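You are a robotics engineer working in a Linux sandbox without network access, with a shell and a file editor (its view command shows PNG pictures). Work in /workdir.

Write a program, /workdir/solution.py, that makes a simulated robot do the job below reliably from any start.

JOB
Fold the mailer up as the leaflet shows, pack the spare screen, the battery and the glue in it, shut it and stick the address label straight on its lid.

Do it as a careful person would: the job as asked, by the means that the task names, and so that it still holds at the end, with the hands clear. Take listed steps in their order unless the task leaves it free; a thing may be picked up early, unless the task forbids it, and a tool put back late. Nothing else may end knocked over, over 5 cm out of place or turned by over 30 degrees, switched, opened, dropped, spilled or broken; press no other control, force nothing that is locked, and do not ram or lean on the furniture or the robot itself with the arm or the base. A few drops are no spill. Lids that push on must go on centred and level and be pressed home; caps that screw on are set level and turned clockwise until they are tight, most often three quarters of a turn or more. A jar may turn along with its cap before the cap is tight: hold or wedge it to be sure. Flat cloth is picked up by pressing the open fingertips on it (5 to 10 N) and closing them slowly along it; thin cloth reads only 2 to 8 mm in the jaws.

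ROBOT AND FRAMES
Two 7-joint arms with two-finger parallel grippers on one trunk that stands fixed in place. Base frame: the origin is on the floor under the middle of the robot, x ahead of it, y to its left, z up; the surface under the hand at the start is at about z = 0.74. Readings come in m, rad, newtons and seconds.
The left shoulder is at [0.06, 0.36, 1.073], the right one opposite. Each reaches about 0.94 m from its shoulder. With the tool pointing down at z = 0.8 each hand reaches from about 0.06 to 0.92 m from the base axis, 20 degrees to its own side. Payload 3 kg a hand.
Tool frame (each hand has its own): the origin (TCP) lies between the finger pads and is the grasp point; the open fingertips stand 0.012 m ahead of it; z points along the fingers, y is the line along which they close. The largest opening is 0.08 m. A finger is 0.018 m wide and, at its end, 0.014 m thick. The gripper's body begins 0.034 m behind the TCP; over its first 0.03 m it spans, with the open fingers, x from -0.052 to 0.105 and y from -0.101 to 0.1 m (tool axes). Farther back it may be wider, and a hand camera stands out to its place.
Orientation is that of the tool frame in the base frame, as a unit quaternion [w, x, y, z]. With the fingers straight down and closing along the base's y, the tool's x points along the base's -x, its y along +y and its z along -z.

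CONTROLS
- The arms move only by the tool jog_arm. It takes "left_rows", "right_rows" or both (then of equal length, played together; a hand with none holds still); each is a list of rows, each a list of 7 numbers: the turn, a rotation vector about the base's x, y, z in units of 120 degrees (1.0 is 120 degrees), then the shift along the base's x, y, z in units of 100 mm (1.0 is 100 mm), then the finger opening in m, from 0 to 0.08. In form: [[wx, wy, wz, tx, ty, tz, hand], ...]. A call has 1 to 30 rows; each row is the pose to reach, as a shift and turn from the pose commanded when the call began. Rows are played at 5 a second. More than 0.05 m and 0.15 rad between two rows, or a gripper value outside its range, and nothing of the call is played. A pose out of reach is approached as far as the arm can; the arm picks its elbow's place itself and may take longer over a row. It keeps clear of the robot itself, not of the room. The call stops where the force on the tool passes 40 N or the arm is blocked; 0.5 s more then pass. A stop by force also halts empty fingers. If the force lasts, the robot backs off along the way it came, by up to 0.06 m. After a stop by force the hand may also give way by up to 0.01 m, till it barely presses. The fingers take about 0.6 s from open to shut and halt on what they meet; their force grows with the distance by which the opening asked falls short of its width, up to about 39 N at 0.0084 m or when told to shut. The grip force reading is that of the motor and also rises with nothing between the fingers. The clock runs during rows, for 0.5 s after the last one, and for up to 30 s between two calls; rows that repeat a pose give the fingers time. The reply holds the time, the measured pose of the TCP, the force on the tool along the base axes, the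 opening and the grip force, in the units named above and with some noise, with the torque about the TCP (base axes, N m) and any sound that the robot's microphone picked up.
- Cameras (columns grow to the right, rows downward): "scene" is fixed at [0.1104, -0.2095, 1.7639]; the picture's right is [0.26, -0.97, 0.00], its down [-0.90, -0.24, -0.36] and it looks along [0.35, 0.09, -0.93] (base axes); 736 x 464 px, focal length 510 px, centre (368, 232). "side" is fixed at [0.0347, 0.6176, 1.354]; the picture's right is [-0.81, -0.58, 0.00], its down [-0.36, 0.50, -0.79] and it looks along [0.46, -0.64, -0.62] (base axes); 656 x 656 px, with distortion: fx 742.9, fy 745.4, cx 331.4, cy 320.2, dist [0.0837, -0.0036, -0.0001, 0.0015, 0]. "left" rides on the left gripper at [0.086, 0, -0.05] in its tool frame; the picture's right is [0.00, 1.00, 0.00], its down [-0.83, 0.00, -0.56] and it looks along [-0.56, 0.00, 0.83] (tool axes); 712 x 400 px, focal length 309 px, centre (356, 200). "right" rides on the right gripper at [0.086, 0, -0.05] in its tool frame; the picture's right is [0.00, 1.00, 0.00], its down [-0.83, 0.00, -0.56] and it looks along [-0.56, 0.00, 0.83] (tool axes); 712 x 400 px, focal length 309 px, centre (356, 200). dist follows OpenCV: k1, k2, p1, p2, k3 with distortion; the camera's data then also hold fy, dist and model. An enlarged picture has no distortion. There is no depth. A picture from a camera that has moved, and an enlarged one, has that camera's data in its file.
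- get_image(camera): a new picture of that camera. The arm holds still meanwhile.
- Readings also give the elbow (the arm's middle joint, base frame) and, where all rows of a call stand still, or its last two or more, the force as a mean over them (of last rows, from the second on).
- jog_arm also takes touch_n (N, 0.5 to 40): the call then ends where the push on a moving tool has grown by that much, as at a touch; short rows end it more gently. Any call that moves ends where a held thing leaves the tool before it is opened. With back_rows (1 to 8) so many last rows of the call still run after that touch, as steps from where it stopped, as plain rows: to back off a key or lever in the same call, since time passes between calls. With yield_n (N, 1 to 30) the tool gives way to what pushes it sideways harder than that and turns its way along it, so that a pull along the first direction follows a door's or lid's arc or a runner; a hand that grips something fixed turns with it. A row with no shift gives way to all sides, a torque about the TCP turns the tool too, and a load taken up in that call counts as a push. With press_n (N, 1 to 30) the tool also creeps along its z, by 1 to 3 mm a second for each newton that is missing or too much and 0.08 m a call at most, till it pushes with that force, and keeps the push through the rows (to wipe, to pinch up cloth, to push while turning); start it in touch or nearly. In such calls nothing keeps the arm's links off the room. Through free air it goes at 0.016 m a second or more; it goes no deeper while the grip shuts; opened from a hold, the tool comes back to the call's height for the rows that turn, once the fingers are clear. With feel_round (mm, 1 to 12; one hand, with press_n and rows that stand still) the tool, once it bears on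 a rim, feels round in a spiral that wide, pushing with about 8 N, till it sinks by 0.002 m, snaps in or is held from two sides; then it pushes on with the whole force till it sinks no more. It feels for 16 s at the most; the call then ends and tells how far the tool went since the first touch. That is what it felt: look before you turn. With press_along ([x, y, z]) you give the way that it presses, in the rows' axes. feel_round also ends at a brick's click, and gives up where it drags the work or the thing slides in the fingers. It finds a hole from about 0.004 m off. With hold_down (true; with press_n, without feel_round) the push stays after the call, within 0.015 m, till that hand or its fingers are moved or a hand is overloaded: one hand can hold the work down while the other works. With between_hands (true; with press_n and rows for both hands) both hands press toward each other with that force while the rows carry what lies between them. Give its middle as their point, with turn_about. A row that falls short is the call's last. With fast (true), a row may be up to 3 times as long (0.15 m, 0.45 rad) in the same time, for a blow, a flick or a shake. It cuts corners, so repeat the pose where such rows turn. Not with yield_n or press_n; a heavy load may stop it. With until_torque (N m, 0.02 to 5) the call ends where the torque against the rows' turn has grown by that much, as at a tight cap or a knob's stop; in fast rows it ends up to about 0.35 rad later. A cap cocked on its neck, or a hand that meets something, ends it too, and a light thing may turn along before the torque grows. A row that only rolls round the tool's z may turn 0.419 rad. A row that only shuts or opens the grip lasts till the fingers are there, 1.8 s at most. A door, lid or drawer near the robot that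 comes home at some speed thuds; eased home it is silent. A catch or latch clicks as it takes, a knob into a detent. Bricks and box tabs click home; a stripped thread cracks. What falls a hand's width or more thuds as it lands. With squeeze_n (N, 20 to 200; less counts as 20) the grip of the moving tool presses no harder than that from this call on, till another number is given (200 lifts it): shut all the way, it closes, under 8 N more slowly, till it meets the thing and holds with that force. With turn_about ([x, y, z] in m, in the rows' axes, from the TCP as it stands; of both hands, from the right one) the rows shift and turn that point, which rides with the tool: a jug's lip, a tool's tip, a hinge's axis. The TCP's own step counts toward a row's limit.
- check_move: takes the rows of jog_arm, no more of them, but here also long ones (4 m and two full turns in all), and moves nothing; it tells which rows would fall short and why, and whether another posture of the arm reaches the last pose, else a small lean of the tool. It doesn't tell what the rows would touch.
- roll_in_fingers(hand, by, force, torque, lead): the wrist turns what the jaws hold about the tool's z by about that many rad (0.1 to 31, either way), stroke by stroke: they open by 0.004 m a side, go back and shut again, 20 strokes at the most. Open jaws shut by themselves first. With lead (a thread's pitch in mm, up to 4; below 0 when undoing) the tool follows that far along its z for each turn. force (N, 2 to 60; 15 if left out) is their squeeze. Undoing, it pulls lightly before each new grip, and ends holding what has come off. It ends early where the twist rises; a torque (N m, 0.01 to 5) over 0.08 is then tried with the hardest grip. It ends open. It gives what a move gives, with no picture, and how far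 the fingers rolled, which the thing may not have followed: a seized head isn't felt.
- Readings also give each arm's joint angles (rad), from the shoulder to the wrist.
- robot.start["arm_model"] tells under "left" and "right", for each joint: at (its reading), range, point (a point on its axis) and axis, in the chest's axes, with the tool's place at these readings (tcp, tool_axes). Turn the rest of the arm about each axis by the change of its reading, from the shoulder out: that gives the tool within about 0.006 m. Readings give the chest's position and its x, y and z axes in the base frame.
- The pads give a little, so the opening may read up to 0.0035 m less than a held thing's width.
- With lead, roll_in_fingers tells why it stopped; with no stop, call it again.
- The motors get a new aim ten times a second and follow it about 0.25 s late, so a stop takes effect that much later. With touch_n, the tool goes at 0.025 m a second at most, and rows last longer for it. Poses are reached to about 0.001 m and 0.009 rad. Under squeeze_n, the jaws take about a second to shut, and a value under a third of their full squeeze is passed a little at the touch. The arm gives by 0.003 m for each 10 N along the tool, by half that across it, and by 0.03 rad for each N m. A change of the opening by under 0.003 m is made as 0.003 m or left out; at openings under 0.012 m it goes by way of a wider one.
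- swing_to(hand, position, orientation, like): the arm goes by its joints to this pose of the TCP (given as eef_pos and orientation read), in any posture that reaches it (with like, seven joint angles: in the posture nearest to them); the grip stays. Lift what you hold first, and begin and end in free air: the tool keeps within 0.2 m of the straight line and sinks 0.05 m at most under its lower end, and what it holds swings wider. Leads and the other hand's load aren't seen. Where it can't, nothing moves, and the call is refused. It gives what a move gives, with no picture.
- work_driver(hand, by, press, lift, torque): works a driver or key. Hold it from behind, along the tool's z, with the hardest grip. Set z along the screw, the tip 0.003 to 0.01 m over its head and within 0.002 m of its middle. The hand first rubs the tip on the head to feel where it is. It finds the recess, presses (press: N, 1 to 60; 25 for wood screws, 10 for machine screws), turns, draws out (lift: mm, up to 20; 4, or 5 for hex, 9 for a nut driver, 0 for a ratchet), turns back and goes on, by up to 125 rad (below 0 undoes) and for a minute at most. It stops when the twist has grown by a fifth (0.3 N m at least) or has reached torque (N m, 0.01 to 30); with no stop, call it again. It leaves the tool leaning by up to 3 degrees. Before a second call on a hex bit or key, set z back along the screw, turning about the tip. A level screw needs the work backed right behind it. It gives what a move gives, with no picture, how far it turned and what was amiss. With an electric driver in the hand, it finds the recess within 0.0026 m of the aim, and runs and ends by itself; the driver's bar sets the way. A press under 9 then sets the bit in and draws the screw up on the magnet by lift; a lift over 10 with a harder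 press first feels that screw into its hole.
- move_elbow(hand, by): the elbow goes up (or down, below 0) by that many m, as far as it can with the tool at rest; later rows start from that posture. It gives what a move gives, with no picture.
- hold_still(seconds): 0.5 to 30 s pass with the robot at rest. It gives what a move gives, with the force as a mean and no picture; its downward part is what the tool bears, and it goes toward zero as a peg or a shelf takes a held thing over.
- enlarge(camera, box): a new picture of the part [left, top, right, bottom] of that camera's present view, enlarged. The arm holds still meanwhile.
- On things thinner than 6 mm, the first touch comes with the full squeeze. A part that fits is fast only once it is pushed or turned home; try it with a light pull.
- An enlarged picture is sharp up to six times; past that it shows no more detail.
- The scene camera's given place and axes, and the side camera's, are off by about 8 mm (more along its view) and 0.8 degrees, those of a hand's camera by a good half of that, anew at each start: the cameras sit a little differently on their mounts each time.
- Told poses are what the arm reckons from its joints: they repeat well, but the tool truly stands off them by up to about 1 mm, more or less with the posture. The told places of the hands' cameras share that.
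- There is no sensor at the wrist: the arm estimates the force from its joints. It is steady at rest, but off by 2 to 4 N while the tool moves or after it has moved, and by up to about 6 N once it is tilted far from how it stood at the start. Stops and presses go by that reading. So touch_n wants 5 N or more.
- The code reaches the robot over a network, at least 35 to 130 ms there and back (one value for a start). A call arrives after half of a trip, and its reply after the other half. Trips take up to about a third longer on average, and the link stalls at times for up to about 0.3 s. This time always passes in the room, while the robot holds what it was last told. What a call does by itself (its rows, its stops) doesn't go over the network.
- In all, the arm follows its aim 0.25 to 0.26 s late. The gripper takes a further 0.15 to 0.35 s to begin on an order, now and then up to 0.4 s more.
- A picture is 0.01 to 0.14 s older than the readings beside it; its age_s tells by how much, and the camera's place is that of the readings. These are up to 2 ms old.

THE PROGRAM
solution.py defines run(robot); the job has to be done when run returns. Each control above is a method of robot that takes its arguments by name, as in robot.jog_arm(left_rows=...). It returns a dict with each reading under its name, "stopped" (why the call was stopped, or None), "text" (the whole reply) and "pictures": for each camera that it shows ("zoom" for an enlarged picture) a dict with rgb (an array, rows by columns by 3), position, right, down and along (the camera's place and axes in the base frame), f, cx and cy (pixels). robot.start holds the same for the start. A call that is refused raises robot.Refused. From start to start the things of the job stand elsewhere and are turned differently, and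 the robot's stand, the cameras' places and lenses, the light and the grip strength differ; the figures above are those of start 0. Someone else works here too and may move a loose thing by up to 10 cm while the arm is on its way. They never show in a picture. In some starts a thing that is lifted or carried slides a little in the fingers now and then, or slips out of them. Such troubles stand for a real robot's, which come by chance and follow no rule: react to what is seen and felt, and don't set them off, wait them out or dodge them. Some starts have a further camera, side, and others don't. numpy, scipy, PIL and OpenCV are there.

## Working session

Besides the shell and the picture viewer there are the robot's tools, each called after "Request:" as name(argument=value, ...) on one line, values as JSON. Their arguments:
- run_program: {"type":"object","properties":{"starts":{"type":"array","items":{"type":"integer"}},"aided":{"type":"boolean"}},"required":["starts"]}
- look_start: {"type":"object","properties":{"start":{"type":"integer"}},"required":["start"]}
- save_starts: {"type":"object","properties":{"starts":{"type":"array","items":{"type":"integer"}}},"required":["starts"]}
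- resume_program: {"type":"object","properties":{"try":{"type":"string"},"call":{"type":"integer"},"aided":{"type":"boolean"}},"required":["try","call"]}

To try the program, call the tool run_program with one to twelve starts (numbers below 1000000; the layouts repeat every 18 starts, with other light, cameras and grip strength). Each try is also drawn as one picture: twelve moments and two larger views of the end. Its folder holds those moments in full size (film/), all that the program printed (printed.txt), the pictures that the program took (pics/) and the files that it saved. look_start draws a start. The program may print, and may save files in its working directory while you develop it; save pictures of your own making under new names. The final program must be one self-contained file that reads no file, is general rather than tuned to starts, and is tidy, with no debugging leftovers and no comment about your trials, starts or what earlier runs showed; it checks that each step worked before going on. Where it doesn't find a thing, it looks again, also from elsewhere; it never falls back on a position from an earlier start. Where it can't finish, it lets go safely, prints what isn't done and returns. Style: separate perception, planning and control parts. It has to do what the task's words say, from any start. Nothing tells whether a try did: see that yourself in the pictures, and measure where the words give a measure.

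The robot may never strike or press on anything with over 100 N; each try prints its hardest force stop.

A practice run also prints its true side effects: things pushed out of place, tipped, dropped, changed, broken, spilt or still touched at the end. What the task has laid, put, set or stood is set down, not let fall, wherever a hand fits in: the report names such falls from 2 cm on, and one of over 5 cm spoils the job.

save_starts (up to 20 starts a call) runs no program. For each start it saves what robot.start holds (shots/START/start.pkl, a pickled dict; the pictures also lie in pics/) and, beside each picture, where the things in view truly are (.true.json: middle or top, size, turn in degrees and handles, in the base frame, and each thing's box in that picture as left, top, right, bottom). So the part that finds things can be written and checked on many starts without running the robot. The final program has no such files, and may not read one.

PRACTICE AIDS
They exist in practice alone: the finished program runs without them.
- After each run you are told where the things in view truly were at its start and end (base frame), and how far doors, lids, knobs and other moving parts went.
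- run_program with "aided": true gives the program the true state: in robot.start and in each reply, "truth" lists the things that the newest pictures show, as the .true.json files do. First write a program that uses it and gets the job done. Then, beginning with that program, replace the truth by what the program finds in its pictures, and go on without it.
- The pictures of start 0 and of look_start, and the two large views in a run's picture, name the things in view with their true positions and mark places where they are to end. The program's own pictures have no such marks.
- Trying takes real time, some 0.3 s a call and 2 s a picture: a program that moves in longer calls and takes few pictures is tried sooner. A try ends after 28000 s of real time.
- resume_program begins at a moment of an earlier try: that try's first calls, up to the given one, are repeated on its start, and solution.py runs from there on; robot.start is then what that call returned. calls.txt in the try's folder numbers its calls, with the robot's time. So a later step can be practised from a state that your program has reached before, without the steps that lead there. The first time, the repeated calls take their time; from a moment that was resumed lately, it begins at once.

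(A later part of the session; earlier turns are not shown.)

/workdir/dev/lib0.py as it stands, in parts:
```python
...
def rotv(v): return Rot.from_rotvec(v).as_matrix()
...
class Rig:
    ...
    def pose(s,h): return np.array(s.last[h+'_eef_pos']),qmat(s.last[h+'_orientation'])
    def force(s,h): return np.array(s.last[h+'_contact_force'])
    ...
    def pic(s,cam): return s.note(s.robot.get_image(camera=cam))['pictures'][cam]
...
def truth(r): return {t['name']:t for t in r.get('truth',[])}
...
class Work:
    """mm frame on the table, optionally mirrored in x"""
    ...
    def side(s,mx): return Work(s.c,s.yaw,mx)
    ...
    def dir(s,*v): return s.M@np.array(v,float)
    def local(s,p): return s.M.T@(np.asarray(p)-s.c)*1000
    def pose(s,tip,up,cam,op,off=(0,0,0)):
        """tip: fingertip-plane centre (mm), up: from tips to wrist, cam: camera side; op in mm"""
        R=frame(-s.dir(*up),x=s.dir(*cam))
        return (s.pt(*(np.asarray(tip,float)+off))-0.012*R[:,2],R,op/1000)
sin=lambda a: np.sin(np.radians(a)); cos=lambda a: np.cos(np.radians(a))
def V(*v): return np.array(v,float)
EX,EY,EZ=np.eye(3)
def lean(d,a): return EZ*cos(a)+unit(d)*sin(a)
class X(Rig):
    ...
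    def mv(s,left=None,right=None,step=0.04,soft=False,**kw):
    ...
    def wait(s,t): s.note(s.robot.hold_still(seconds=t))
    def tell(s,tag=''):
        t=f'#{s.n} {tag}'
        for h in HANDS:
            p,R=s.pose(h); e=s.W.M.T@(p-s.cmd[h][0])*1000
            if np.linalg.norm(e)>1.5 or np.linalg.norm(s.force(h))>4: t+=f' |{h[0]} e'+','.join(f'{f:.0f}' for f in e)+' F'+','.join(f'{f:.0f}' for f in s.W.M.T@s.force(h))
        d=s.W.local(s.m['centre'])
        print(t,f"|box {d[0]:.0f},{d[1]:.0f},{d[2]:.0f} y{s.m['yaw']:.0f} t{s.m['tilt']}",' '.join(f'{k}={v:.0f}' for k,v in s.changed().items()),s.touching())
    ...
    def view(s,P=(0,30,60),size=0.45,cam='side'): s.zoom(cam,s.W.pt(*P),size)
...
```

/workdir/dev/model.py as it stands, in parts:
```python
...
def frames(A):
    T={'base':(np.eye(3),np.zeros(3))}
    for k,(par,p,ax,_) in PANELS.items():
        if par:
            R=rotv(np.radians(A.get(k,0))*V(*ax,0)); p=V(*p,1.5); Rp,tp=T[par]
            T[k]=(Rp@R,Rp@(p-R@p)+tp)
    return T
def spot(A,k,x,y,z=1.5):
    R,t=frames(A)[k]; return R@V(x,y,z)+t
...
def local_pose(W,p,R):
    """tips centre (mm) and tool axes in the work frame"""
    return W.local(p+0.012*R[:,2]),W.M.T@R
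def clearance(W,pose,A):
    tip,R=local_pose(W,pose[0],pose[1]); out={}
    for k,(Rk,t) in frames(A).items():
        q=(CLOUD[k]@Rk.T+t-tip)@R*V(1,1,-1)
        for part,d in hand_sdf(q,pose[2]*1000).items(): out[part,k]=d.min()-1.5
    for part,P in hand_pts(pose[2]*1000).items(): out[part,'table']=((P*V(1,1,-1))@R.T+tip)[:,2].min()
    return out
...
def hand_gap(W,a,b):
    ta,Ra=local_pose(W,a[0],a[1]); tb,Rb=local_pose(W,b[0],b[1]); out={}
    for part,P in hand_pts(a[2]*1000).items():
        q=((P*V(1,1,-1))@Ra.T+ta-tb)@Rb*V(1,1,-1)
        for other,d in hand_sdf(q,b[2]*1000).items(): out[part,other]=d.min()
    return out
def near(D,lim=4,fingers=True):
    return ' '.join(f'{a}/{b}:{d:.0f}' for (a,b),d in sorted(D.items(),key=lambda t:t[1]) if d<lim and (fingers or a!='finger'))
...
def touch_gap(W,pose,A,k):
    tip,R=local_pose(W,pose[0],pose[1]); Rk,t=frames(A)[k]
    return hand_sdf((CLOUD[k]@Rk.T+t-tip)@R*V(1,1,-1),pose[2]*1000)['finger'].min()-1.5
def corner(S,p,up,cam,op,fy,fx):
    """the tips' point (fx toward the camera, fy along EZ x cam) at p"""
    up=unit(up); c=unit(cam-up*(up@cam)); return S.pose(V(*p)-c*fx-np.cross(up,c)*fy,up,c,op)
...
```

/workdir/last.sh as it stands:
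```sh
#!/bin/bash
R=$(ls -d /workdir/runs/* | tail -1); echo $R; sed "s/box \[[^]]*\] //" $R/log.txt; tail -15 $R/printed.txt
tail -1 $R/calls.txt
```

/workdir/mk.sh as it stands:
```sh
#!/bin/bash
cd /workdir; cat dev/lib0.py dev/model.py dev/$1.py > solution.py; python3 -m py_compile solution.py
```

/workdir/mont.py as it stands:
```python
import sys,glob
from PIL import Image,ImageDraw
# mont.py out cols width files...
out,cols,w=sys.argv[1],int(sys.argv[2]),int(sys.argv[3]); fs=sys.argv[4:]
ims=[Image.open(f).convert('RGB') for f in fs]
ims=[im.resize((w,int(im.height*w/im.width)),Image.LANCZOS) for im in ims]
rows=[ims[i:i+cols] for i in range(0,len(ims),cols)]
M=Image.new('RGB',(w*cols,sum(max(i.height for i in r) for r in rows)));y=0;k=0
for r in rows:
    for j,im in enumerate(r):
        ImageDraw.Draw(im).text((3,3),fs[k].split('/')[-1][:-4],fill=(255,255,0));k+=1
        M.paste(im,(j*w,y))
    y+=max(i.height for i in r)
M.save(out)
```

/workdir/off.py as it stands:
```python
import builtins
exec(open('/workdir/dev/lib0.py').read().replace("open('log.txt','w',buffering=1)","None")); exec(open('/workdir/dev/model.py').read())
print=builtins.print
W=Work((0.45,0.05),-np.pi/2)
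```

View /tmp/m.png

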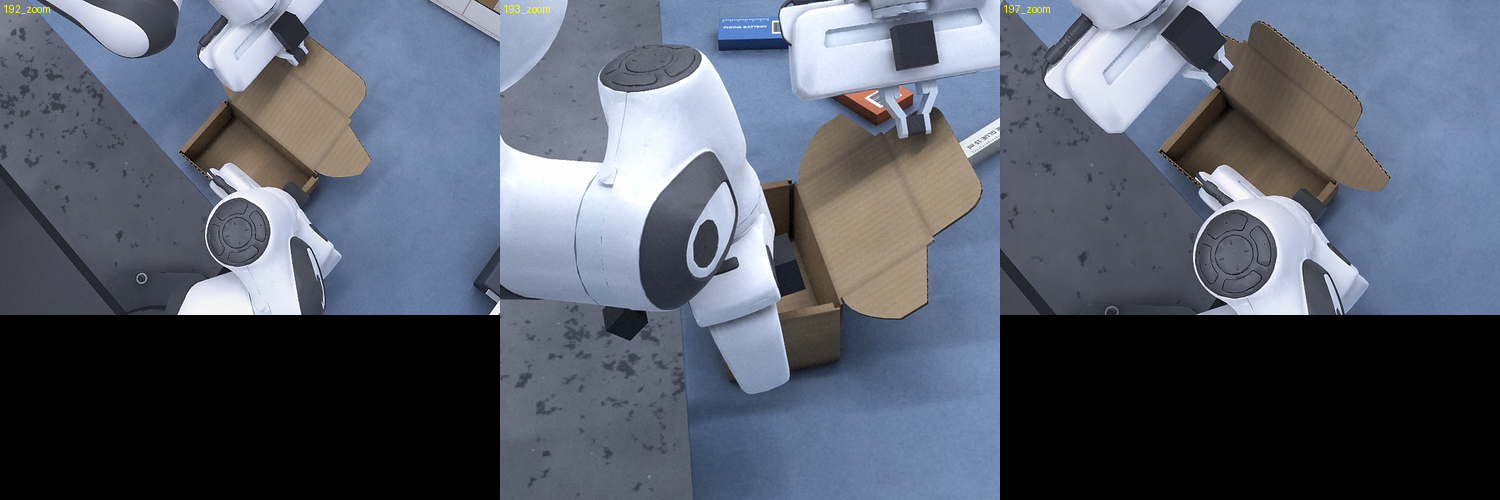

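```bash
cd /workdir; cat > /tmp/pk.py <<'E'
exec(open('/workdir/off.py').read())
TRAY=dict(F=89.5,B=89.5,T=10,Lfe=90,Rfe=90,Lbe=90,Rbe=90,Row=90,Rtop=90,Riw=90,Low=90,Ltop=90,Liw=90)
def place(size,floor,yc,r,p,off,depth,extra=4,xc=0):
    Rm=rotv(np.radians(r)*EX)@rotv(np.radians(p)*EY)
    hs=np.array(size)/2
    c=V(xc,yc,floor+1+np.abs(Rm[2])@hs)
    tip=c+Rm@V(-off,0,hs[2]-depth)
    return W.pose(tip,Rm[:,2],-Rm[:,0],size[1]+extra),c[2]-floor-hs[2]
for name,size,floor,off in (('screen',(132,58,16),3,45),('screen',(132,58,16),3,0),('bat',(85,48,16),19,0),('glue',(115,24,18),35,0),('glue',(115,24,18),19,0)):
  for lid in (0,-25,-60):
    out=[]
    for r in range(0,42,4):
        for p in (range(0,21,3) if off else (0,)):
            best=max((min(clearance(W,place(size,floor,y,r,p,off,8)[0],{**TRAY,'LID':lid}).values()),y) for y in range(-8,17,2))
            out.append((best[0],r,p,best[1],place(size,floor,0,r,p,off,8)[1]))
    ok=[o for o in out if o[0]>=1.0]
    ok.sort(key=lambda o:o[4])
    print(name,floor,off,lid,[tuple(round(float(v),1) for v in o) for o in (ok[:3] or sorted(out)[-2:])])
E
time python3 /tmp/pk.py
```

```text
screen 3 45 0 [(-7.1, 32.0, 15.0, -8.0, 29.4), (-6.4, 32.0, 18.0, -8.0, 32.1)]
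screen 3 45 -25 [(-6.6, 24.0, 18.0, -8.0, 30.4), (-6.4, 32.0, 18.0, -8.0, 32.1)]
screen 3 45 -60 [(-3.9, 12.0, 18.0, 10.0, 26.4), (-3.8, 8.0, 18.0, 6.0, 24.8)]
screen 3 0 0 [(-10.7, 36.0, 0.0, -8.0, 16.5), (-10.3, 40.0, 0.0, -8.0, 17.8)]
screen 3 0 -25 [(-10.7, 36.0, 0.0, -8.0, 16.5), (-10.3, 40.0, 0.0, -8.0, 17.8)]
screen 3 0 -60 [(-10.3, 40.0, 0.0, -8.0, 17.8), (-10.3, 8.0, 0.0, -8.0, 5.0)]
bat 19 0 0 [(-9.0, 36.0, 0.0, -6.0, 13.6), (-9.0, 40.0, 0.0, -6.0, 14.6)]
bat 19 0 -25 [(-8.1, 28.0, 0.0, 10.0, 11.3), (-6.5, 24.0, 0.0, 12.0, 10.1)]
bat 19 0 -60 [(-3.4, 12.0, 0.0, 10.0, 5.8), (-2.7, 16.0, 0.0, 12.0, 7.3)]
glue 35 0 0 [(-6.8, 36.0, 0.0, 4.0, 6.3), (-4.4, 40.0, 0.0, 8.0, 6.6)]
glue 35 0 -25 [(1.5, 24.0, 0.0, 4.0, 5.1), (3.5, 28.0, 0.0, 10.0, 5.6)]
glue 35 0 -60 [(6.4, 4.0, 0.0, -4.0, 1.8), (11.3, 8.0, 0.0, 2.0, 2.6), (12.8, 12.0, 0.0, 8.0, 3.3)]
glue 19 0 0 [(-9.0, 40.0, 0.0, -6.0, 6.6), (-7.9, 32.0, 0.0, 0.0, 6.0)]
glue 19 0 -25 [(-5.9, 20.0, 0.0, 0.0, 4.6), (-5.1, 24.0, 0.0, 2.0, 5.1)]
glue 19 0 -60 [(1.3, 12.0, 0.0, 2.0, 3.3)]
real	0m40.707s
user	0m40.151s
sys	0m0.193s
```

```bash
cd /workdir; cat > /tmp/pk2.py <<'E'
exec(open('/tmp/pk.py').read().split('for name,size')[0])
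for r,p,y,lid in ((20,6,0,-60),(20,6,4,-60),(20,12,4,-60),(20,12,8,-60),(10,15,4,-60),(10,18,4,-60),(0,21,0,-60),(0,24,0,-60),(30,12,8,-60)):
    P,f=place((132,58,16),3,y,r,p,45,8,3)
    print(r,p,y,local_pose(W,P[0],P[1])[0].round(),round(f,1),near(clearance(W,P,{**TRAY,'LID':lid}),3))
E
python3 /tmp/pk2.py
```

```text
20 6 0 [-45.  -2.  32.] 16.9 finger/F:-10 slab/F:-5
20 6 4 [-45.   2.  32.] 16.9 finger/F:-10 slab/F:-6
20 12 4 [-44.   1.  43.] 23.2 finger/F:-10 slab/F:2
20 12 8 [-44.   5.  43.] 23.2 finger/F:-9 slab/F:1 finger/B:2 finger/LID:2
10 15 4 [-43.   2.  45.] 22.5 finger/F:-8 finger/LID:0 finger/B:0
10 18 4 [-43.   2.  50.] 25.6 finger/F:-6 finger/LID:1 finger/B:1
0 21 0 [-42.   0.  51.] 24.1 slab/LID:-4 finger/LID:-2 finger/B:-2 finger/F:-2
0 24 0 [-41.   0.  56.] 27.2 slab/LID:-2 finger/LID:-1 finger/B:-1 finger/F:-0
30 12 8 [-44.   3.  45.] 26.2 finger/F:-10 slab/F:-3
```

```bash
cd /workdir; cat >> dev/model.py <<'E'
TRAY=dict(F=89.5,B=89.5,T=15,Lfe=90,Rfe=90,Lbe=90,Rbe=90,Row=90,Rtop=90,Riw=90,Low=90,Ltop=90,Liw=90)
def wall_hold(S,z,op): return S.pose((85,-20,z),V(0,-0.2,1),-EY,op)
def tuck_pinch(S,lid,tuck,op,r=35,lift=0):
    A={'B':90,'LID':lid,'T':tuck}; Rk=frames(A)['T'][0]
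    return S.pose(spot(A,'T',40,208.5+r+lift),Rk@(EY*cos(38)+EX*sin(38)),EX,op)
def wing_push(S,lid,th,a=62,d=42,s=57,back=0):
    A={'B':90,'LID':lid,'Rwing':th}; Rk=frames(A)['LID'][0]
    up=Rk@lean(EX,a); cam=Rk@V(-cos(a),0,sin(a))
    return corner(S,spot(A,'Rwing',77+d,114+s,-back),up,cam,0,0,np.interp(th,(a-10,a+10),(8.5,-8.5)))
E
cat > /tmp/t.py <<'E'
exec(open('/workdir/off.py').read())
L,R=W.side(-1),W.side(1)
for lid,t in ((0,15),(-30,30),(-60,60),(-100,100)):
    A={**TRAY,'LID':lid,'T':t}; P=tuck_pinch(L,lid,t,3); print(lid,near(clearance(W,P,A),12),'|',near(hand_gap(W,P,wall_hold(R,45,9)),25))
for th in (-10,0,20,40,60,80,100,120,140,160):
    A={**TRAY,'LID':-58,'T':58,'Lwing':max(th,0)}; P=wing_push(L,-58,th); print(th,local_pose(W,P[0],P[1])[0].round(),near(clearance(W,P,A),12),'|',near(hand_gap(W,P,wall_hold(R,45,9)),25))
E
python3 /tmp/t.py
```

```text
0 finger/T:-2 | 
-30 finger/T:-2 | 
-60 finger/T:-1 | 
-100 finger/T:-1 | 
-10 [-122.  106.   83.] finger/Lwing:-3 | 
0 [-123.  102.   89.] finger/Lwing:-8 | 
20 [-121.   94.  101.] finger/Lwing:-3 | 
40 [-114.   88.  112.] finger/Lwing:-1 | 
60 [-100.   79.  126.] finger/Lwing:-5 | 
80 [-82.  72. 138.] finger/Lwing:-7 | 
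100 [-67.  71. 138.] finger/Lwing:-4 | 
120 [-53.  74. 135.] finger/Lwing:0 | 
140 [-42.  78. 127.] finger/Lwing:1 | 
160 [-34.  85. 116.] finger/Lwing:1 slab/Ltop:3 slab/Liw:3 slab/Low:5 slab/T:6 | 
```

```bash
cd /workdir; python3 - <<'E'
s=open('dev/model.py').read()
s=s[:s.index('def wing_push')]
s+='''def against(S,A,key,x,y,up,cam,op=0,side=-1,back=0,fx=0,fy=0):
    """the finger brought along the panel's normal to touch it; side -1 is the outer face"""
    n=frames(A)[key][0][:,2]*side; p=spot(A,key,x,y)+n*60
    for _ in range(12):
        d=touch_gap(S,corner(S,p,up,cam,op,fy,fx),A,key); p=p-n*d
        if abs(d)<0.1: break
    return corner(S,p+n*back,up,cam,op,fy,fx)
def wing_push(S,lid,th,a=62,d=40,s=57,back=0):
    A={'B':90,'LID':lid,'Rwing':th}; Rk=frames(A)['LID'][0]
    up=Rk@lean(EX,a); cam=Rk@V(-cos(a),0,sin(a))
    return against(S,A,'Rwing',77+d,114+s,up,cam,back=back)
'''
open('dev/model.py','w').write(s)
E
python3 /tmp/t.py | tail -10
cat > dev/w7.py <<'E'
def main(robot):
    g=X(robot,14); W=g.W; L,R=W.side(-1),W.side(1); g.A.update(TRAY)
    g.mv(right=[wall_hold(R,120,30),wall_hold(R,45,30)]); g.mv(right=[wall_hold(R,45,0)]); g.tell('hold')
    g.mv(left=[tuck_pinch(L,0,12,60,lift=70),tuck_pinch(L,0,12,60)]); g.mv(left=[tuck_pinch(L,0,12,0)]); g.tell('pinch')
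    for a,b in ((0,-40),(-40,-80),(-80,-105)):
        g.mv(left=[tuck_pinch(L,t,max(12,-t),0) for t in np.linspace(a,b,9)[1:]]); g.tell(b)
    g.wait(15)
    g.mv(left=[tuck_pinch(L,t,-t,0) for t in np.linspace(-105,-65,9)[1:]]); g.tell('back')
    g.mv(left=[tuck_pinch(L,-65,65,60)]); g.tell('open'); lid=g.A['LID']
    g.mv(left=[tuck_pinch(L,-65,65,60,lift=70)]); 
    P=wing_push(L,lid,0,back=12); out=lambda P,*d:(P[0]+L.dir(*d)/1000,P[1],P[2])
    g.mv(left=[out(P,50,-10,100),out(P,40,0,0),P]); g.tell('under')
    for a,b in ((0,50),(50,100),(100,130),(130,145),(145,160)):
        g.mv(left=[wing_push(L,lid,t) for t in np.linspace(a,b,6)[1:]],soft=True); g.tell(b)
        if np.linalg.norm(g.force('left'))>9: break
    g.wait(15); g.view((0,50,70),0.4,'scene'); g.tell('held')
    g.mv(left=[wing_push(L,lid,t) for t in np.linspace(b,60,10)[1:]]); g.mv(left=[out(wing_push(L,lid,60),60,0,60)]); g.view((0,50,70),0.4,'scene'); g.tell('released')
E
./mk.sh w7
```

```text
-10 [-112.  115.   69.] finger/Lwing:8 slab/Lwing:10 | 
0 [-117.  108.   79.] finger/Lwing:-1 | 
20 [-119.   97.   98.] finger/Lwing:-1 | 
40 [-114.   88.  112.] finger/Lwing:-1 | 
60 [-105.   81.  122.] finger/Lwing:-0 | 
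80 [-91.  77. 129.] finger/Lwing:-0 | 
100 [-74.  76. 131.] finger/Lwing:0 | 
120 [-59.  79. 127.] finger/Lwing:0 | 
140 [-49.  82. 122.] finger/Lwing:1 slab/Ltop:11 slab/Low:11 | 
160 [-42.  87. 114.] finger/Lwing:0 slab/Low:0 slab/Ltop:1 slab/Liw:6 slab/T:11 finger/LID:11 | 
```

Request:
resume_program(try="083_start14", call=133, aided=true)

```text
start 14: the program ran to its end; ended at 433 s after 23 calls; force stops 0; side effects: order mailer right side is still touched; order mailer right inner is still touched; picture: runs/086_start14/film.png
truly, at the start (base frame, m): mailer middle [0.449, 0.106, 0.741], turned -86.0 degrees; spare screen middle [0.583, 0.398, 0.748], turned -55.0 degrees; mailer inside top [0.453, 0.106, 0.743], turned -86.0 degrees; battery middle [0.48, 0.523, 0.748], turned -6.0 degrees; glue middle [0.7, 0.265, 0.749], turned -145.0 degrees; address label middle [0.588, -0.326, 0.815], turned -82.0 degrees; mailer left inner wall middle [0.435, 0.297, 0.741], turned to -0.0 degrees (shut 90.0, open 0.0); label feeder middle [0.628, -0.32, 0.777], turned -82.0 degrees; mailer right lid wing middle [0.616, 0.017, 0.741], turned to 0.0 degrees (shut 90.0, open 0.0); mailer left wall top middle [0.437, 0.262, 0.741], turned to -0.0 degrees (shut 90.0, open 0.0); mailer right back ear middle [0.536, 0.005, 0.741], turned to 0.0 degrees (shut 90.0, open 0.0); mailer left outer wall middle [0.44, 0.226, 0.741], turned to -0.0 degrees (shut 90.0, open 0.0); mailer right inner wall middle [0.463, -0.086, 0.741], turned to -0.0 degrees (shut 90.0, open 0.0); mailer left back ear middle [0.521, 0.217, 0.741], turned to 0.0 degrees (shut 90.0, open 0.0); mailer right wall top middle [0.46, -0.051, 0.741], turned to -0.0 degrees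 (shut 90.0, open 0.0); mailer right outer wall middle [0.457, -0.015, 0.741], turned to -0.0 degrees (shut 90.0, open 0.0)
truly, at the end (base frame, m): mailer middle [0.444, 0.075, 0.742], turned -83.0 degrees; spare screen middle [0.583, 0.398, 0.748], turned -55.0 degrees; mailer inside top [0.448, 0.076, 0.743], turned -83.0 degrees; battery middle [0.48, 0.523, 0.748], turned -6.0 degrees; glue middle [0.7, 0.265, 0.749], turned -145.0 degrees; address label middle [0.588, -0.326, 0.815], turned -82.0 degrees; mailer right wall top middle [0.455, -0.009, 0.807], turned to 85.1 degrees (shut 90.0, open 0.0); mailer right front ear middle [0.427, -0.012, 0.773], turned to 89.4 degrees (shut 90.0, open 0.0); mailer right inner wall middle [0.454, -0.006, 0.776], turned to 95.2 degrees (shut 90.0, open 0.0); mailer right outer wall middle [0.455, -0.012, 0.774], turned to 89.7 degrees (shut 90.0, open 0.0); mailer right back ear middle [0.482, -0.006, 0.773], turned to 89.4 degrees (shut 90.0, open 0.0); mailer front wall middle [0.395, 0.069, 0.774], turned to 89.6 degrees (shut 90.0, open 0.0); mailer back wall middle [0.493, 0.081, 0.774], turned to 89.7 degrees (shut 90.0, open 0.0); mailer right lid wing middle [0.547, -0.013, 0.827], turned to 0.0 degrees (shut 90.0, open 0.0); mailer left lid wing middle [0.516, 0.16, 0.848], turned to 93.4 degrees (shut 90.0, open 0.0); mailer lid middle [0.536, 0.087, 0.827], turned to -64.0 degrees (shut 90.0, open 0.0)
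truly, parts that move: mailer left inner wall turns from 90 (shut) to 0 (open) degrees: -0 at the start, -0 to 89.9 on the way, 89.9 at the end; mailer right lid wing turns from 90 (shut) to 0 (open) degrees: 0 at the start, 0 to 0 on the way, 0 at the end; mailer left wall top turns from 90 (shut) to 0 (open) degrees: -0 at the start, -0 to 89.7 on the way, 89.5 at the end; mailer right back ear turns from 90 (shut) to 0 (open) degrees: 0 at the start, 0 to 90 on the way, 89.4 at the end; mailer left outer wall turns from 90 (shut) to 0 (open) degrees: -0 at the start, -0 to 89.6 on the way, 89.6 at the end; mailer right inner wall turns from 90 (shut) to 0 (open) degrees: -0 at the start, -0 to 95.2 on the way, 95.2 at the end; mailer left back ear turns from 90 (shut) to 0 (open) degrees: 0 at the start, 0 to 89.4 on the way, 89.4 at the end; mailer right wall top turns from 90 (shut) to 0 (open) degrees: -0 at the start, -0 to 86.8 on the way, 85.1 at the end
```

```bash
cd /workdir; ./last.sh | cut -c1-450; python3 mont.py /tmp/m.png 2 600 runs/086*/pics/*zoom*.png
```

```text
/workdir/runs/086_start14
#3 hold |box 0,0,2 y-83 t0 Ltop=90 Rtop=86 Low=90 Row=90 Liw=90 Riw=94 Lbe=90 Rbe=90 B=89 F=89 T=15 Lfe=90 Rfe=90 [r Rtop:-1 Row:-1 Riw:0]
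#5 pinch |box -0,-1,1 y-83 t0 T=12 [l T:-1] [r Row:-1 Rtop:-1 Riw:-0]
#6 -40 |l e0,1,3 F-0,-1,12 |box 0,0,2 y-83 t0 B=87 T=37 LID=-34 [l T:-1] [r Rtop:-1 Row:-1 Riw:0]
#7 -80 |l e-0,1,0 F-2,1,5 |box -0,-1,2 y-83 t0 B=89 T=79 LID=-78 [l T:-1] [r Row:-1 Rtop:-1 Riw:-0]
#8 -105 |l e-0,1,0 F-3,1,4 |box -0,-1,2 y-83 t0 T=104 LID=-103 [l T:-0] [r Row:-1 Rtop:-1 Riw:0]
#10 back |box -0,-1,2 y-83 t0 T=65 LID=-65 [l T:-1] [r Row:-1 Rtop:-1 Riw:0]
#11 open |box -0,-1,2 y-83 t0 T=61 [r Row:-1 Rtop:-1 Riw:0]
#13 under |box -1,-1,2 y-83 t0  [r Riw:-0 Rtop:-0 Row:-0]
#14 50 |l e-1,-0,-1 F-5,0,0 |box -1,-1,4 y-83 t2 Lwing=25 [l Lwing:-3] [r Riw:-2 Rtop:-2 Row:1 Rfe:2]
#15 100 |box 0,0,3 y-83 t1 Lwing=99 LID=-58 [l Lwing:-1] [r Rtop:-1 Riw:-1 Row:-0]
#16 130 |box 0,0,2 y-83 t0 Lwing=128 LID=-65 [l Lwing:0] [r Rtop:-1 Riw:-1 Row:-0]
#17 145 |box 0,0,2 y-83 t0 Lwing=143 [l Lwing:0] [r Riw:-1 Rtop:-1 Row:-0]
#18 160 |l e-1,1,-0 F-3,-1,3 |box 0,0,2 y-83 t0 Lwing=156 LID=-67 [l Lwing:-1] [r Riw:-1 Rtop:-1 Row:-0]
#20 held |l e-0,1,0 F-3,-1,3 |box 0,0,2 y-83 t0  [l Lwing:-0] [r Riw:-1 Rtop:-1 Row:-0]
#23 released |box -0,-1,2 y-83 t0 Lwing=93 LID=-64 [r Row:-1 Rtop:-1 Riw:-0]
156 433.3 s enlarge
```

View /tmp/m.png

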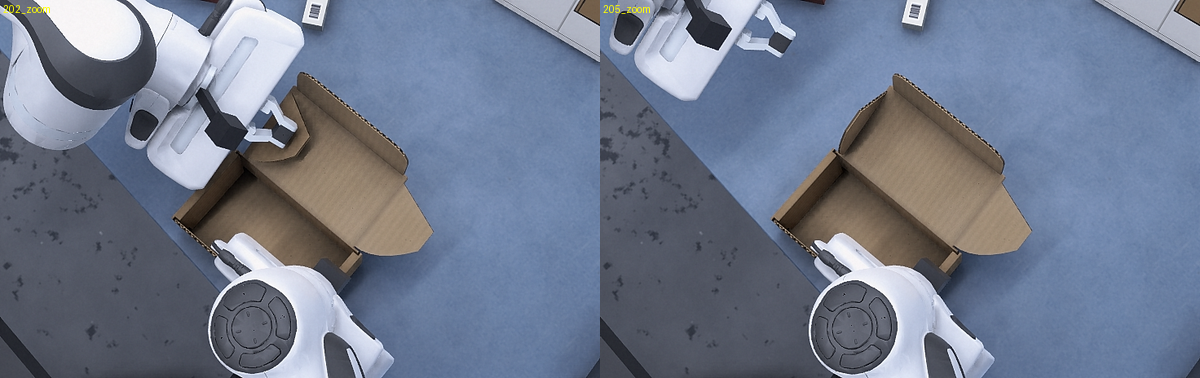

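```bash
cd /workdir; cat > /tmp/pk3.py <<'E'
exec(open('/tmp/pk.py').read().split('for name,size')[0])
A={**TRAY,'LID':-62,'T':61,'Lwing':93,'Rwing':93}
for size,fl,off,opts in (((132,58,16),3,54,((0,20,0),(0,22,0),(0,24,0),(4,22,0),(4,22,1),(6,23,2))),((85,48,16),19,30,((0,8,0),(0,10,0),(5,10,1),(8,10,2),(8,12,2))),((115,24,18),35,0,((0,0,0),(4,0,0),(8,0,0)))):
  for r,p,y in opts:
    P,f=place(size,fl,y,r,p,off,7,3.5)
    print(size,r,p,y,local_pose(W,P[0],P[1])[0].round(),round(f,1),near(clearance(W,P,A),6))
E
python3 /tmp/pk3.py
```

```text
(132, 58, 16) 0 20 0 [-50.   0.  53.] 23.1 finger/LID:-2 finger/B:-2 slab/LID:-2 finger/F:-1
(132, 58, 16) 0 22 0 [-50.   0.  57.] 25.1 finger/LID:-0 finger/B:-0 finger/F:-0 slab/LID:0
(132, 58, 16) 0 24 0 [-49.   0.  61.] 27.2 finger/LID:1 finger/B:1 finger/F:1 slab/LID:3
(132, 58, 16) 4 22 0 [-50.  -1.  59.] 27.1 finger/F:-2 finger/LID:3 finger/B:3
(132, 58, 16) 4 22 1 [-50.  -0.  59.] 27.1 finger/F:-2 finger/LID:2 finger/B:2
(132, 58, 16) 6 23 2 [-49.  -0.  62.] 29.0 finger/F:-1 finger/B:3 finger/LID:3
(85, 48, 16) 0 8 0 [-30.   0.  39.] 6.8 slab/LID:-7 finger/LID:-1 finger/B:-1 finger/F:-0
(85, 48, 16) 0 10 0 [-29.   0.  41.] 8.3 slab/LID:-6 finger/LID:0 finger/B:0 finger/F:0
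(85, 48, 16) 5 10 1 [-29.   0.  43.] 10.3 finger/F:-2 slab/LID:2 finger/LID:4 finger/B:4
(85, 48, 16) 8 10 2 [-29.   1.  45.] 11.5 finger/F:-3 finger/B:5 finger/LID:5
(85, 48, 16) 8 12 2 [-29.   1.  47.] 12.8 finger/F:-2 finger/LID:5 finger/B:5
(115, 24, 18) 0 0 0 [ 0.  0. 47.] 1.0 slab/LID:-1
(115, 24, 18) 4 0 0 [-0. -0. 48.] 1.8 
(115, 24, 18) 8 0 0 [-0. -0. 49.] 2.6 
```

```bash
cd /workdir; cat >> dev/model.py <<'E'
def shift(S,P,*d): return (P[0]+S.dir(*d)/1000,P[1],P[2])
def place(W,size,floor,yc,r,p,off,depth,op,xc=0):
    Rm=rotv(np.radians(r)*EX)@rotv(np.radians(p)*EY); hs=np.array(size)/2
    c=V(xc,yc,floor+0.5+np.abs(Rm[2])@hs)
    return W.pose(c+Rm@V(-off,0,hs[2]-depth),Rm[:,2],-Rm[:,0],op)
E
cat > dev/w8.py <<'E'
def fold_wing(g,S,h,lid):
    go=lambda *P,**k: g.mv(**{h:list(P)},**k)
    P=wing_push(S,lid,0,back=12)
    go(shift(S,P,50,-10,100),shift(S,P,40,0,0),P); g.tell('under')
    for a,b in ((0,100),(100,160)):
        go(*[wing_push(S,lid,t) for t in np.linspace(a,b,11)[1:]],soft=True); g.tell(b)
    g.wait(15)
    go(*[wing_push(S,lid,t) for t in np.linspace(b,60,10)[1:]],shift(S,wing_push(S,lid,60),60,0,60)); g.tell('released')
def main(robot):
    g=X(robot,14); W=g.W; L,R=W.side(-1),W.side(1); g.A.update({**TRAY,'LID':-64,'T':61,'Lwing':93})
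    g.mv(right=[wall_hold(R,45,30)]); g.mv(right=[wall_hold(R,120,30),shift(R,wall_hold(R,140,0),130,0,0)])
    g.mv(left=[wall_hold(L,140,30),wall_hold(L,45,30)]); g.mv(left=[wall_hold(L,45,0)],squeeze_n=20); g.tell('hold')
    fold_wing(g,R,'right',-64)
    g.mv(left=[wall_hold(L,45,30)]); g.mv(left=[wall_hold(L,140,30)],right=[shift(R,wall_hold(R,160,0),200,0,0)]); g.tell('free')
    for c,yaw,size,fl,r,p,off in (((0.583,0.398),-55,(132,58,16),3,0,22,54),((0.48,0.523),-6,(85,48,16),19,3,12,30),((0.7,0.265),-145,(115,24,18),35,5,0,0)):
        I=Work(c,np.radians(yaw if sin(yaw)<0 else yaw+180))
        G=lambda z,op: I.pose((-off,0,size[2]-7+z),EZ,-EX,op)
        g.mv(left=[G(120,80),G(0,80)]); g.mv(left=[G(0,0)],squeeze_n=20); g.wait(0.5); w=g.last['left_opening']*1000; g.tell(('grip',w,g.last['left_gripper_force']))
        P=lambda op: place(W,size,fl,0,r,p,off,7,op)
        g.mv(left=[G(120,0),shift(W,P(0),0,0,90),shift(W,P(0),0,0,20)]); g.mv(left=[P(0)],step=0.006); g.tell('down')
        g.mv(left=[P(size[1]+3)]); g.wait(0.5); g.tell(('open',g.last['left_opening']))
        g.mv(left=[shift(W,P(size[1]+3),0,0,100)]); g.pic('left')
        print({n:(W.local(t['centre']).round(),t['yaw'],t['tilt']) for n,t in truth(g.reply).items() if n in('glue','battery','spare screen')})
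    g.mv(left=[shift(L,wall_hold(L,160,0),160,0,0)]); g.view((0,30,50),0.3,'scene'); g.tell('packed')
E
./mk.sh w8
```

```text
(no output)
```

Request:
resume_program(try="086_start14", call=155, aided=true)

```text
start 14: the program ran to its end; ended at 526 s after 41 calls; force stops 0; side effects: none; picture: runs/087_start14/film.png
truly, at the start (base frame, m): mailer middle [0.449, 0.106, 0.741], turned -86.0 degrees; spare screen middle [0.583, 0.398, 0.748], turned -55.0 degrees; mailer inside top [0.453, 0.106, 0.743], turned -86.0 degrees; battery middle [0.48, 0.523, 0.748], turned -6.0 degrees; glue middle [0.7, 0.265, 0.749], turned -145.0 degrees; address label middle [0.588, -0.326, 0.815], turned -82.0 degrees; mailer left inner wall middle [0.435, 0.297, 0.741], turned to -0.0 degrees (shut 90.0, open 0.0); label feeder middle [0.628, -0.32, 0.777], turned -82.0 degrees; mailer right lid wing middle [0.616, 0.017, 0.741], turned to 0.0 degrees (shut 90.0, open 0.0); mailer left wall top middle [0.437, 0.262, 0.741], turned to -0.0 degrees (shut 90.0, open 0.0); mailer right back ear middle [0.536, 0.005, 0.741], turned to 0.0 degrees (shut 90.0, open 0.0); mailer left outer wall middle [0.44, 0.226, 0.741], turned to -0.0 degrees (shut 90.0, open 0.0); mailer right inner wall middle [0.463, -0.086, 0.741], turned to -0.0 degrees (shut 90.0, open 0.0); mailer left back ear middle [0.521, 0.217, 0.741], turned to 0.0 degrees (shut 90.0, open 0.0); mailer right wall top middle [0.46, -0.051, 0.741], turned to -0.0 degrees (shut 90.0, open 0.0); mailer right outer wall middle [0.457, -0.015, 0.741], turned to -0.0 degrees (shut 90.0, open 0.0)
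truly, at the end (base frame, m): mailer middle [0.415, -0.091, 0.741], turned -97.0 degrees; spare screen middle [0.438, 0.065, 0.748], turned -96.0 degrees; mailer inside top [0.419, -0.092, 0.743], turned -97.0 degrees; battery middle [0.447, 0.132, 0.764], turned -103.0 degrees; glue middle [0.443, 0.071, 0.777], turned -84.0 degrees; address label middle [0.588, -0.326, 0.815], turned -82.0 degrees; mailer right lid wing middle [0.483, -0.177, 0.85], turned to 91.8 degrees (shut 90.0, open 0.0); mailer right wall top middle [0.404, -0.176, 0.807], turned to 83.8 degrees (shut 90.0, open 0.0); mailer tuck flap middle [0.546, -0.108, 0.882], turned to 61.0 degrees (shut 90.0, open 0.0); mailer lid middle [0.505, -0.103, 0.83], turned to -60.3 degrees (shut 90.0, open 0.0); mailer right back ear middle [0.432, -0.179, 0.773], turned to 89.4 degrees (shut 90.0, open 0.0); mailer right outer wall middle [0.404, -0.179, 0.774], turned to 89.6 degrees (shut 90.0, open 0.0); mailer right inner wall middle [0.405, -0.172, 0.776], turned to 95.6 degrees (shut 90.0, open 0.0); mailer right front ear middle [0.377, -0.172, 0.773], turned to 89.4 degrees (shut 90.0, open 0.0); mailer back wall middle [0.464, -0.098, 0.774], turned to 89.7 degrees (shut 90.0, open 0.0); mailer left lid wing middle [0.503, -0.026, 0.85], turned to 93.0 degrees (shut 90.0, open 0.0)
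truly, parts that move: mailer left inner wall turns from 90 (shut) to 0 (open) degrees: -0 at the start, -0 to 95.5 on the way, 95.5 at the end; mailer right lid wing turns from 90 (shut) to 0 (open) degrees: 0 at the start, 0 to 154.3 on the way, 91.8 at the end; mailer left wall top turns from 90 (shut) to 0 (open) degrees: -0 at the start, -0 to 89.7 on the way, 83.8 at the end; mailer right back ear turns from 90 (shut) to 0 (open) degrees: 0 at the start, 0 to 90 on the way, 89.4 at the end; mailer left outer wall turns from 90 (shut) to 0 (open) degrees: -0 at the start, -0 to 90.4 on the way, 89.6 at the end; mailer right inner wall turns from 90 (shut) to 0 (open) degrees: -0 at the start, -0 to 95.6 on the way, 95.6 at the end; mailer left back ear turns from 90 (shut) to 0 (open) degrees: 0 at the start, 0 to 90 on the way, 89.4 at the end; mailer right wall top turns from 90 (shut) to 0 (open) degrees: -0 at the start, -0 to 86.8 on the way, 83.8 at the end
```

```bash
cd /workdir; ./last.sh | cut -c1-450; ls runs/087*/pics/; python3 mont.py /tmp/m.png 2 600 runs/087*/pics/*.png
```

```text
/workdir/runs/087_start14
#5 hold |box 0,0,2 y-83 t0 Rtop=84 Riw=95 Row=90 Rbe=89 F=90 B=90 Lwing=93 LID=-64 Liw=91 T=61 Lfe=90 Rfe=90 Lbe=89 Low=90 Ltop=90 [l Ltop:-0 Low:-0 Liw:-0]
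#6 under |box 0,0,2 y-83 t0  [l Low:-0 Ltop:-0 Liw:-0]
#7 100 |box 0,2,4 y-82 t2 Rwing=96 LID=-55 Liw=92 Ltop=88 [l Ltop:-2 Liw:-2 Low:1] [r Rwing:-2]
#8 160 |box -1,2,2 y-82 t0 Rwing=154 LID=-66 [l Ltop:-1 Liw:-1 Low:-0] [r Rwing:-0]
#10 released |box 0,1,2 y-83 t0 Rwing=92 [l Liw:-0 Ltop:-0 Low:-0]
#12 free |box 0,1,1 y-83 t0 Ltop=86 
#15 ('grip', 57.0, 17.4) |box 0,1,1 y-83 t0  
#17 down |l e0,-0,1 F-3,-1,3 |box 122,-39,1 y-101 t0  
#19 ('open', 0.0608) |box 123,-39,1 y-101 t0  
{'spare screen': (array([-4.,  0., 46.]), -91.0, 35), 'battery': (array([-440.,   90.,    8.]), -6.0, 0), 'glue': (array([-157.,  277.,    9.]), -145.0, 0)}
#24 ('grip', 47.5, 19.1) |box 123,-39,1 y-101 t0 LID=-60 
#26 down |l e0,0,4 F-5,-3,15 |box 137,-42,1 y-99 t0 Liw=95 
resync left
#28 ('open', 0.0505) |box 139,-42,1 y-99 t0 Ltop=84 
resync left
{'spare screen': (array([ 5., -5., 45.]), -90.0, 35), 'battery': (array([-47.,   3.,  29.]), -91.0, 32), 'glue': (array([-157.,  277.,    9.]), -145.0, 0)}
#33 ('grip', 23.2, 19.3) |box 139,-42,1 y-99 t0  
#35 down |l e1,-0,2 F-1,0,4 |box 161,-49,1 y-97 t0  
#37 ('open', 0.027) |l e1,-0,2 F-2,0,0 |box 161,-49,1 y-97 t0  
{'spare screen': (array([ 9., -7.,  8.]), -96.0, 0), 'battery': (array([-56.,  10.,  24.]), -103.0, 0), 'glue': (array([ 4., -1., 37.]), -84.0, 12)}
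#41 packed |box 161,-49,1 y-97 t0  
196 526.5 s enlarge
228_left.json
228_left.png
238_left.json
238_left.png
247_left.json
247_left.png
249_zoom.json
249_zoom.png
```

View /tmp/m.png

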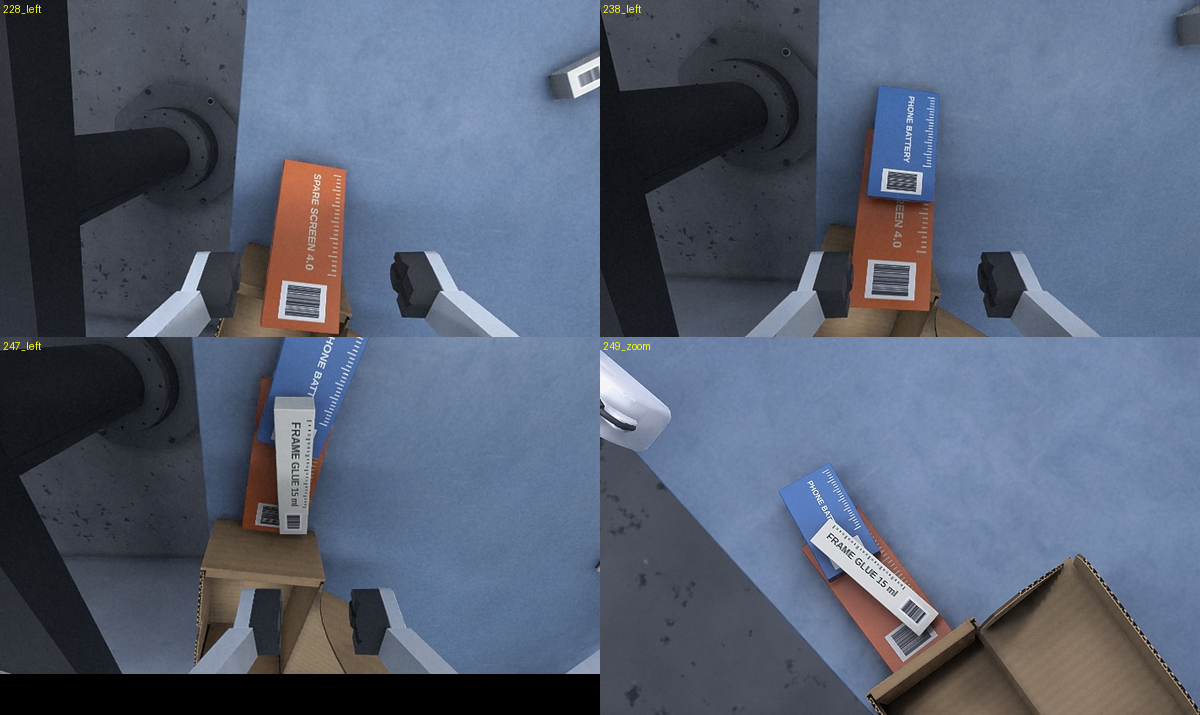

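```bash
cd /workdir; cat > dev/w9.py <<'E'
def main(robot):
    g=X(robot,14); W=g.W; L,R=W.side(-1),W.side(1); g.A.update({**TRAY,'LID':-64,'T':61,'Lwing':93,'Rwing':92})
    for c,yaw,size,fl,r,p,off in (((0.583,0.398),-55,(132,58,16),3,0,22,54),((0.48,0.523),-6,(85,48,16),19,3,12,30),((0.7,0.265),-145,(115,24,18),35,5,0,0)):
        I=Work(c,np.radians(yaw if sin(yaw)<0 else yaw+180))
        G=lambda z,op: I.pose((-off,0,size[2]-7+z),EZ,-EX,op)
        g.mv(left=[G(120,80),G(0,80)]); g.mv(left=[G(0,0)],squeeze_n=20); g.wait(0.5); w=g.last['left_opening']*1000; g.tell(('grip',w,g.last['left_gripper_force']))
        P=lambda op: place(W,size,fl,0,r,p,off,7,op)
        g.mv(left=[G(60,0),W.pose((-260,0,125),EZ,-EX,0),W.pose((-off,0,125),EZ,-EX,0),shift(W,P(0),0,0,20)]); g.mv(left=[P(0)],step=0.006); g.tell('down')
        g.mv(left=[P(size[1]+3)]); g.wait(0.5); g.tell(('open',g.last['left_opening']))
        g.mv(left=[shift(W,P(size[1]+3),0,0,30),W.pose((0,0,135),EZ,-EX,80)]); g.pic('left')
        print({n:(W.local(t['centre']).round(),t['yaw'],t['tilt']) for n,t in truth(g.reply).items() if n in('glue','battery','spare screen')})
        g.mv(left=[W.pose((-220,0,135),EZ,-EX,80)])
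    g.view((0,30,50),0.3,'scene'); g.tell('packed')
E
./mk.sh w9
```

```text
(no output)
```

Request:
resume_program(try="087_start14", call=167, aided=true)

```text
start 14: the program ran to its end; ended at 532 s after 32 calls; force stops 0; side effects: none; picture: runs/088_start14/film.png
truly, at the start (base frame, m): mailer middle [0.449, 0.106, 0.741], turned -86.0 degrees; spare screen middle [0.583, 0.398, 0.748], turned -55.0 degrees; mailer inside top [0.453, 0.106, 0.743], turned -86.0 degrees; battery middle [0.48, 0.523, 0.748], turned -6.0 degrees; glue middle [0.7, 0.265, 0.749], turned -145.0 degrees; address label middle [0.588, -0.326, 0.815], turned -82.0 degrees; mailer left inner wall middle [0.435, 0.297, 0.741], turned to -0.0 degrees (shut 90.0, open 0.0); label feeder middle [0.628, -0.32, 0.777], turned -82.0 degrees; mailer right lid wing middle [0.616, 0.017, 0.741], turned to 0.0 degrees (shut 90.0, open 0.0); mailer left wall top middle [0.437, 0.262, 0.741], turned to -0.0 degrees (shut 90.0, open 0.0); mailer right back ear middle [0.536, 0.005, 0.741], turned to 0.0 degrees (shut 90.0, open 0.0); mailer left outer wall middle [0.44, 0.226, 0.741], turned to -0.0 degrees (shut 90.0, open 0.0); mailer right inner wall middle [0.463, -0.086, 0.741], turned to -0.0 degrees (shut 90.0, open 0.0); mailer left back ear middle [0.521, 0.217, 0.741], turned to 0.0 degrees (shut 90.0, open 0.0); mailer right wall top middle [0.46, -0.051, 0.741], turned to -0.0 degrees (shut 90.0, open 0.0); mailer right outer wall middle [0.457, -0.015, 0.741], turned to -0.0 degrees (shut 90.0, open 0.0)
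truly, at the end (base frame, m): mailer middle [0.443, 0.075, 0.741], turned -83.0 degrees; spare screen middle [0.443, 0.078, 0.751], turned -83.0 degrees; battery middle [0.444, 0.077, 0.767], turned -83.0 degrees; glue middle [0.446, 0.075, 0.784], turned -83.0 degrees; address label middle [0.588, -0.326, 0.815], turned -82.0 degrees; mailer left wall top middle [0.433, 0.16, 0.807], turned to 85.5 degrees (shut 90.0, open 0.0); mailer left lid wing middle [0.514, 0.161, 0.849], turned to 93.2 degrees (shut 90.0, open 0.0); mailer left outer wall middle [0.432, 0.163, 0.774], turned to 89.6 degrees (shut 90.0, open 0.0); mailer left inner wall middle [0.433, 0.156, 0.775], turned to 93.8 degrees (shut 90.0, open 0.0); mailer left back ear middle [0.46, 0.163, 0.773], turned to 89.4 degrees (shut 90.0, open 0.0); mailer left front ear middle [0.405, 0.156, 0.773], turned to 89.4 degrees (shut 90.0, open 0.0); mailer right wall top middle [0.454, -0.009, 0.807], turned to 83.6 degrees (shut 90.0, open 0.0); mailer right outer wall middle [0.454, -0.012, 0.774], turned to 89.6 degrees (shut 90.0, open 0.0); mailer right lid wing middle [0.533, 0.01, 0.849], turned to 92.1 degrees (shut 90.0, open 0.0); mailer right front ear middle [0.426, -0.013, 0.773], turned to 89.4 degrees (shut 90.0, open 0.0); mailer lid middle [0.535, 0.087, 0.828], turned to -62.9 degrees (shut 90.0, open 0.0)
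truly, parts that move: mailer left inner wall turns from 90 (shut) to 0 (open) degrees: -0 at the start, -0 to 93.8 on the way, 93.8 at the end; mailer right lid wing turns from 90 (shut) to 0 (open) degrees: 0 at the start, 0 to 154.3 on the way, 92.1 at the end; mailer left wall top turns from 90 (shut) to 0 (open) degrees: -0 at the start, -0 to 89.5 on the way, 85.5 at the end; mailer right back ear turns from 90 (shut) to 0 (open) degrees: 0 at the start, 0 to 89.4 on the way, 89.4 at the end; mailer left outer wall turns from 90 (shut) to 0 (open) degrees: -0 at the start, -0 to 90.4 on the way, 89.6 at the end; mailer right inner wall turns from 90 (shut) to 0 (open) degrees: -0 at the start, -0 to 95.7 on the way, 95.7 at the end; mailer left back ear turns from 90 (shut) to 0 (open) degrees: 0 at the start, 0 to 90 on the way, 89.4 at the end; mailer right wall top turns from 90 (shut) to 0 (open) degrees: -0 at the start, -0 to 85.2 on the way, 83.6 at the end
```

```bash
cd /workdir; ./last.sh | cut -c1-450; python3 mont.py /tmp/m.png 2 600 runs/088*/pics/*.png
```

```text
/workdir/runs/088_start14
#4 ('grip', 57.0, 18.1) |box 0,0,1 y-83 t0 Ltop=90 Lwing=93 Liw=90 Low=90 Lbe=89 F=91 LID=-64 B=88 T=61 Rtop=84 Lfe=90 Rfe=89 Rbe=89 Row=90 Riw=96 Rwing=92 
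#6 down |box 0,0,1 y-83 t0 Ltop=86 Liw=94 B=90 [l LID:1 B:1 slab/LID:1]
#8 ('open', 0.0608) |box -1,0,1 y-83 t0  [l B:-1 LID:-1 F:0 slab/LID:2]
{'spare screen': (array([-3.,  0., 11.]), -83.0, 0), 'battery': (array([-440.,   89.,    8.]), -6.0, 0), 'glue': (array([-158.,  276.,    9.]), -145.0, 0)}
#14 ('grip', 47.5, 18.5) |box -1,0,1 y-83 t0  
#16 down |box -1,0,1 y-83 t0  [l F:1 slab/LID:1]
#18 ('open', 0.0505) |box -0,-2,1 y-83 t0 F=89 [l slab/LID:-1 LID:2 B:2]
{'spare screen': (array([-3., -2., 11.]), -83.0, 0), 'battery': (array([-2., -1., 27.]), -83.0, 0), 'glue': (array([-158.,  276.,    9.]), -145.0, 0)}
#24 ('grip', 23.2, 19.2) |box -0,-2,1 y-83 t0 F=91 
#26 down |box -0,-2,1 y-83 t0 F=89 
#28 ('open', 0.027) |box -0,-2,1 y-83 t0  
{'spare screen': (array([-3., -2., 11.]), -83.0, 0), 'battery': (array([-2., -1., 27.]), -83.0, 0), 'glue': (array([ 0.,  1., 44.]), -83.0, 0)}
#32 packed |box -0,-2,1 y-83 t0 B=88 
199 532.1 s enlarge
```

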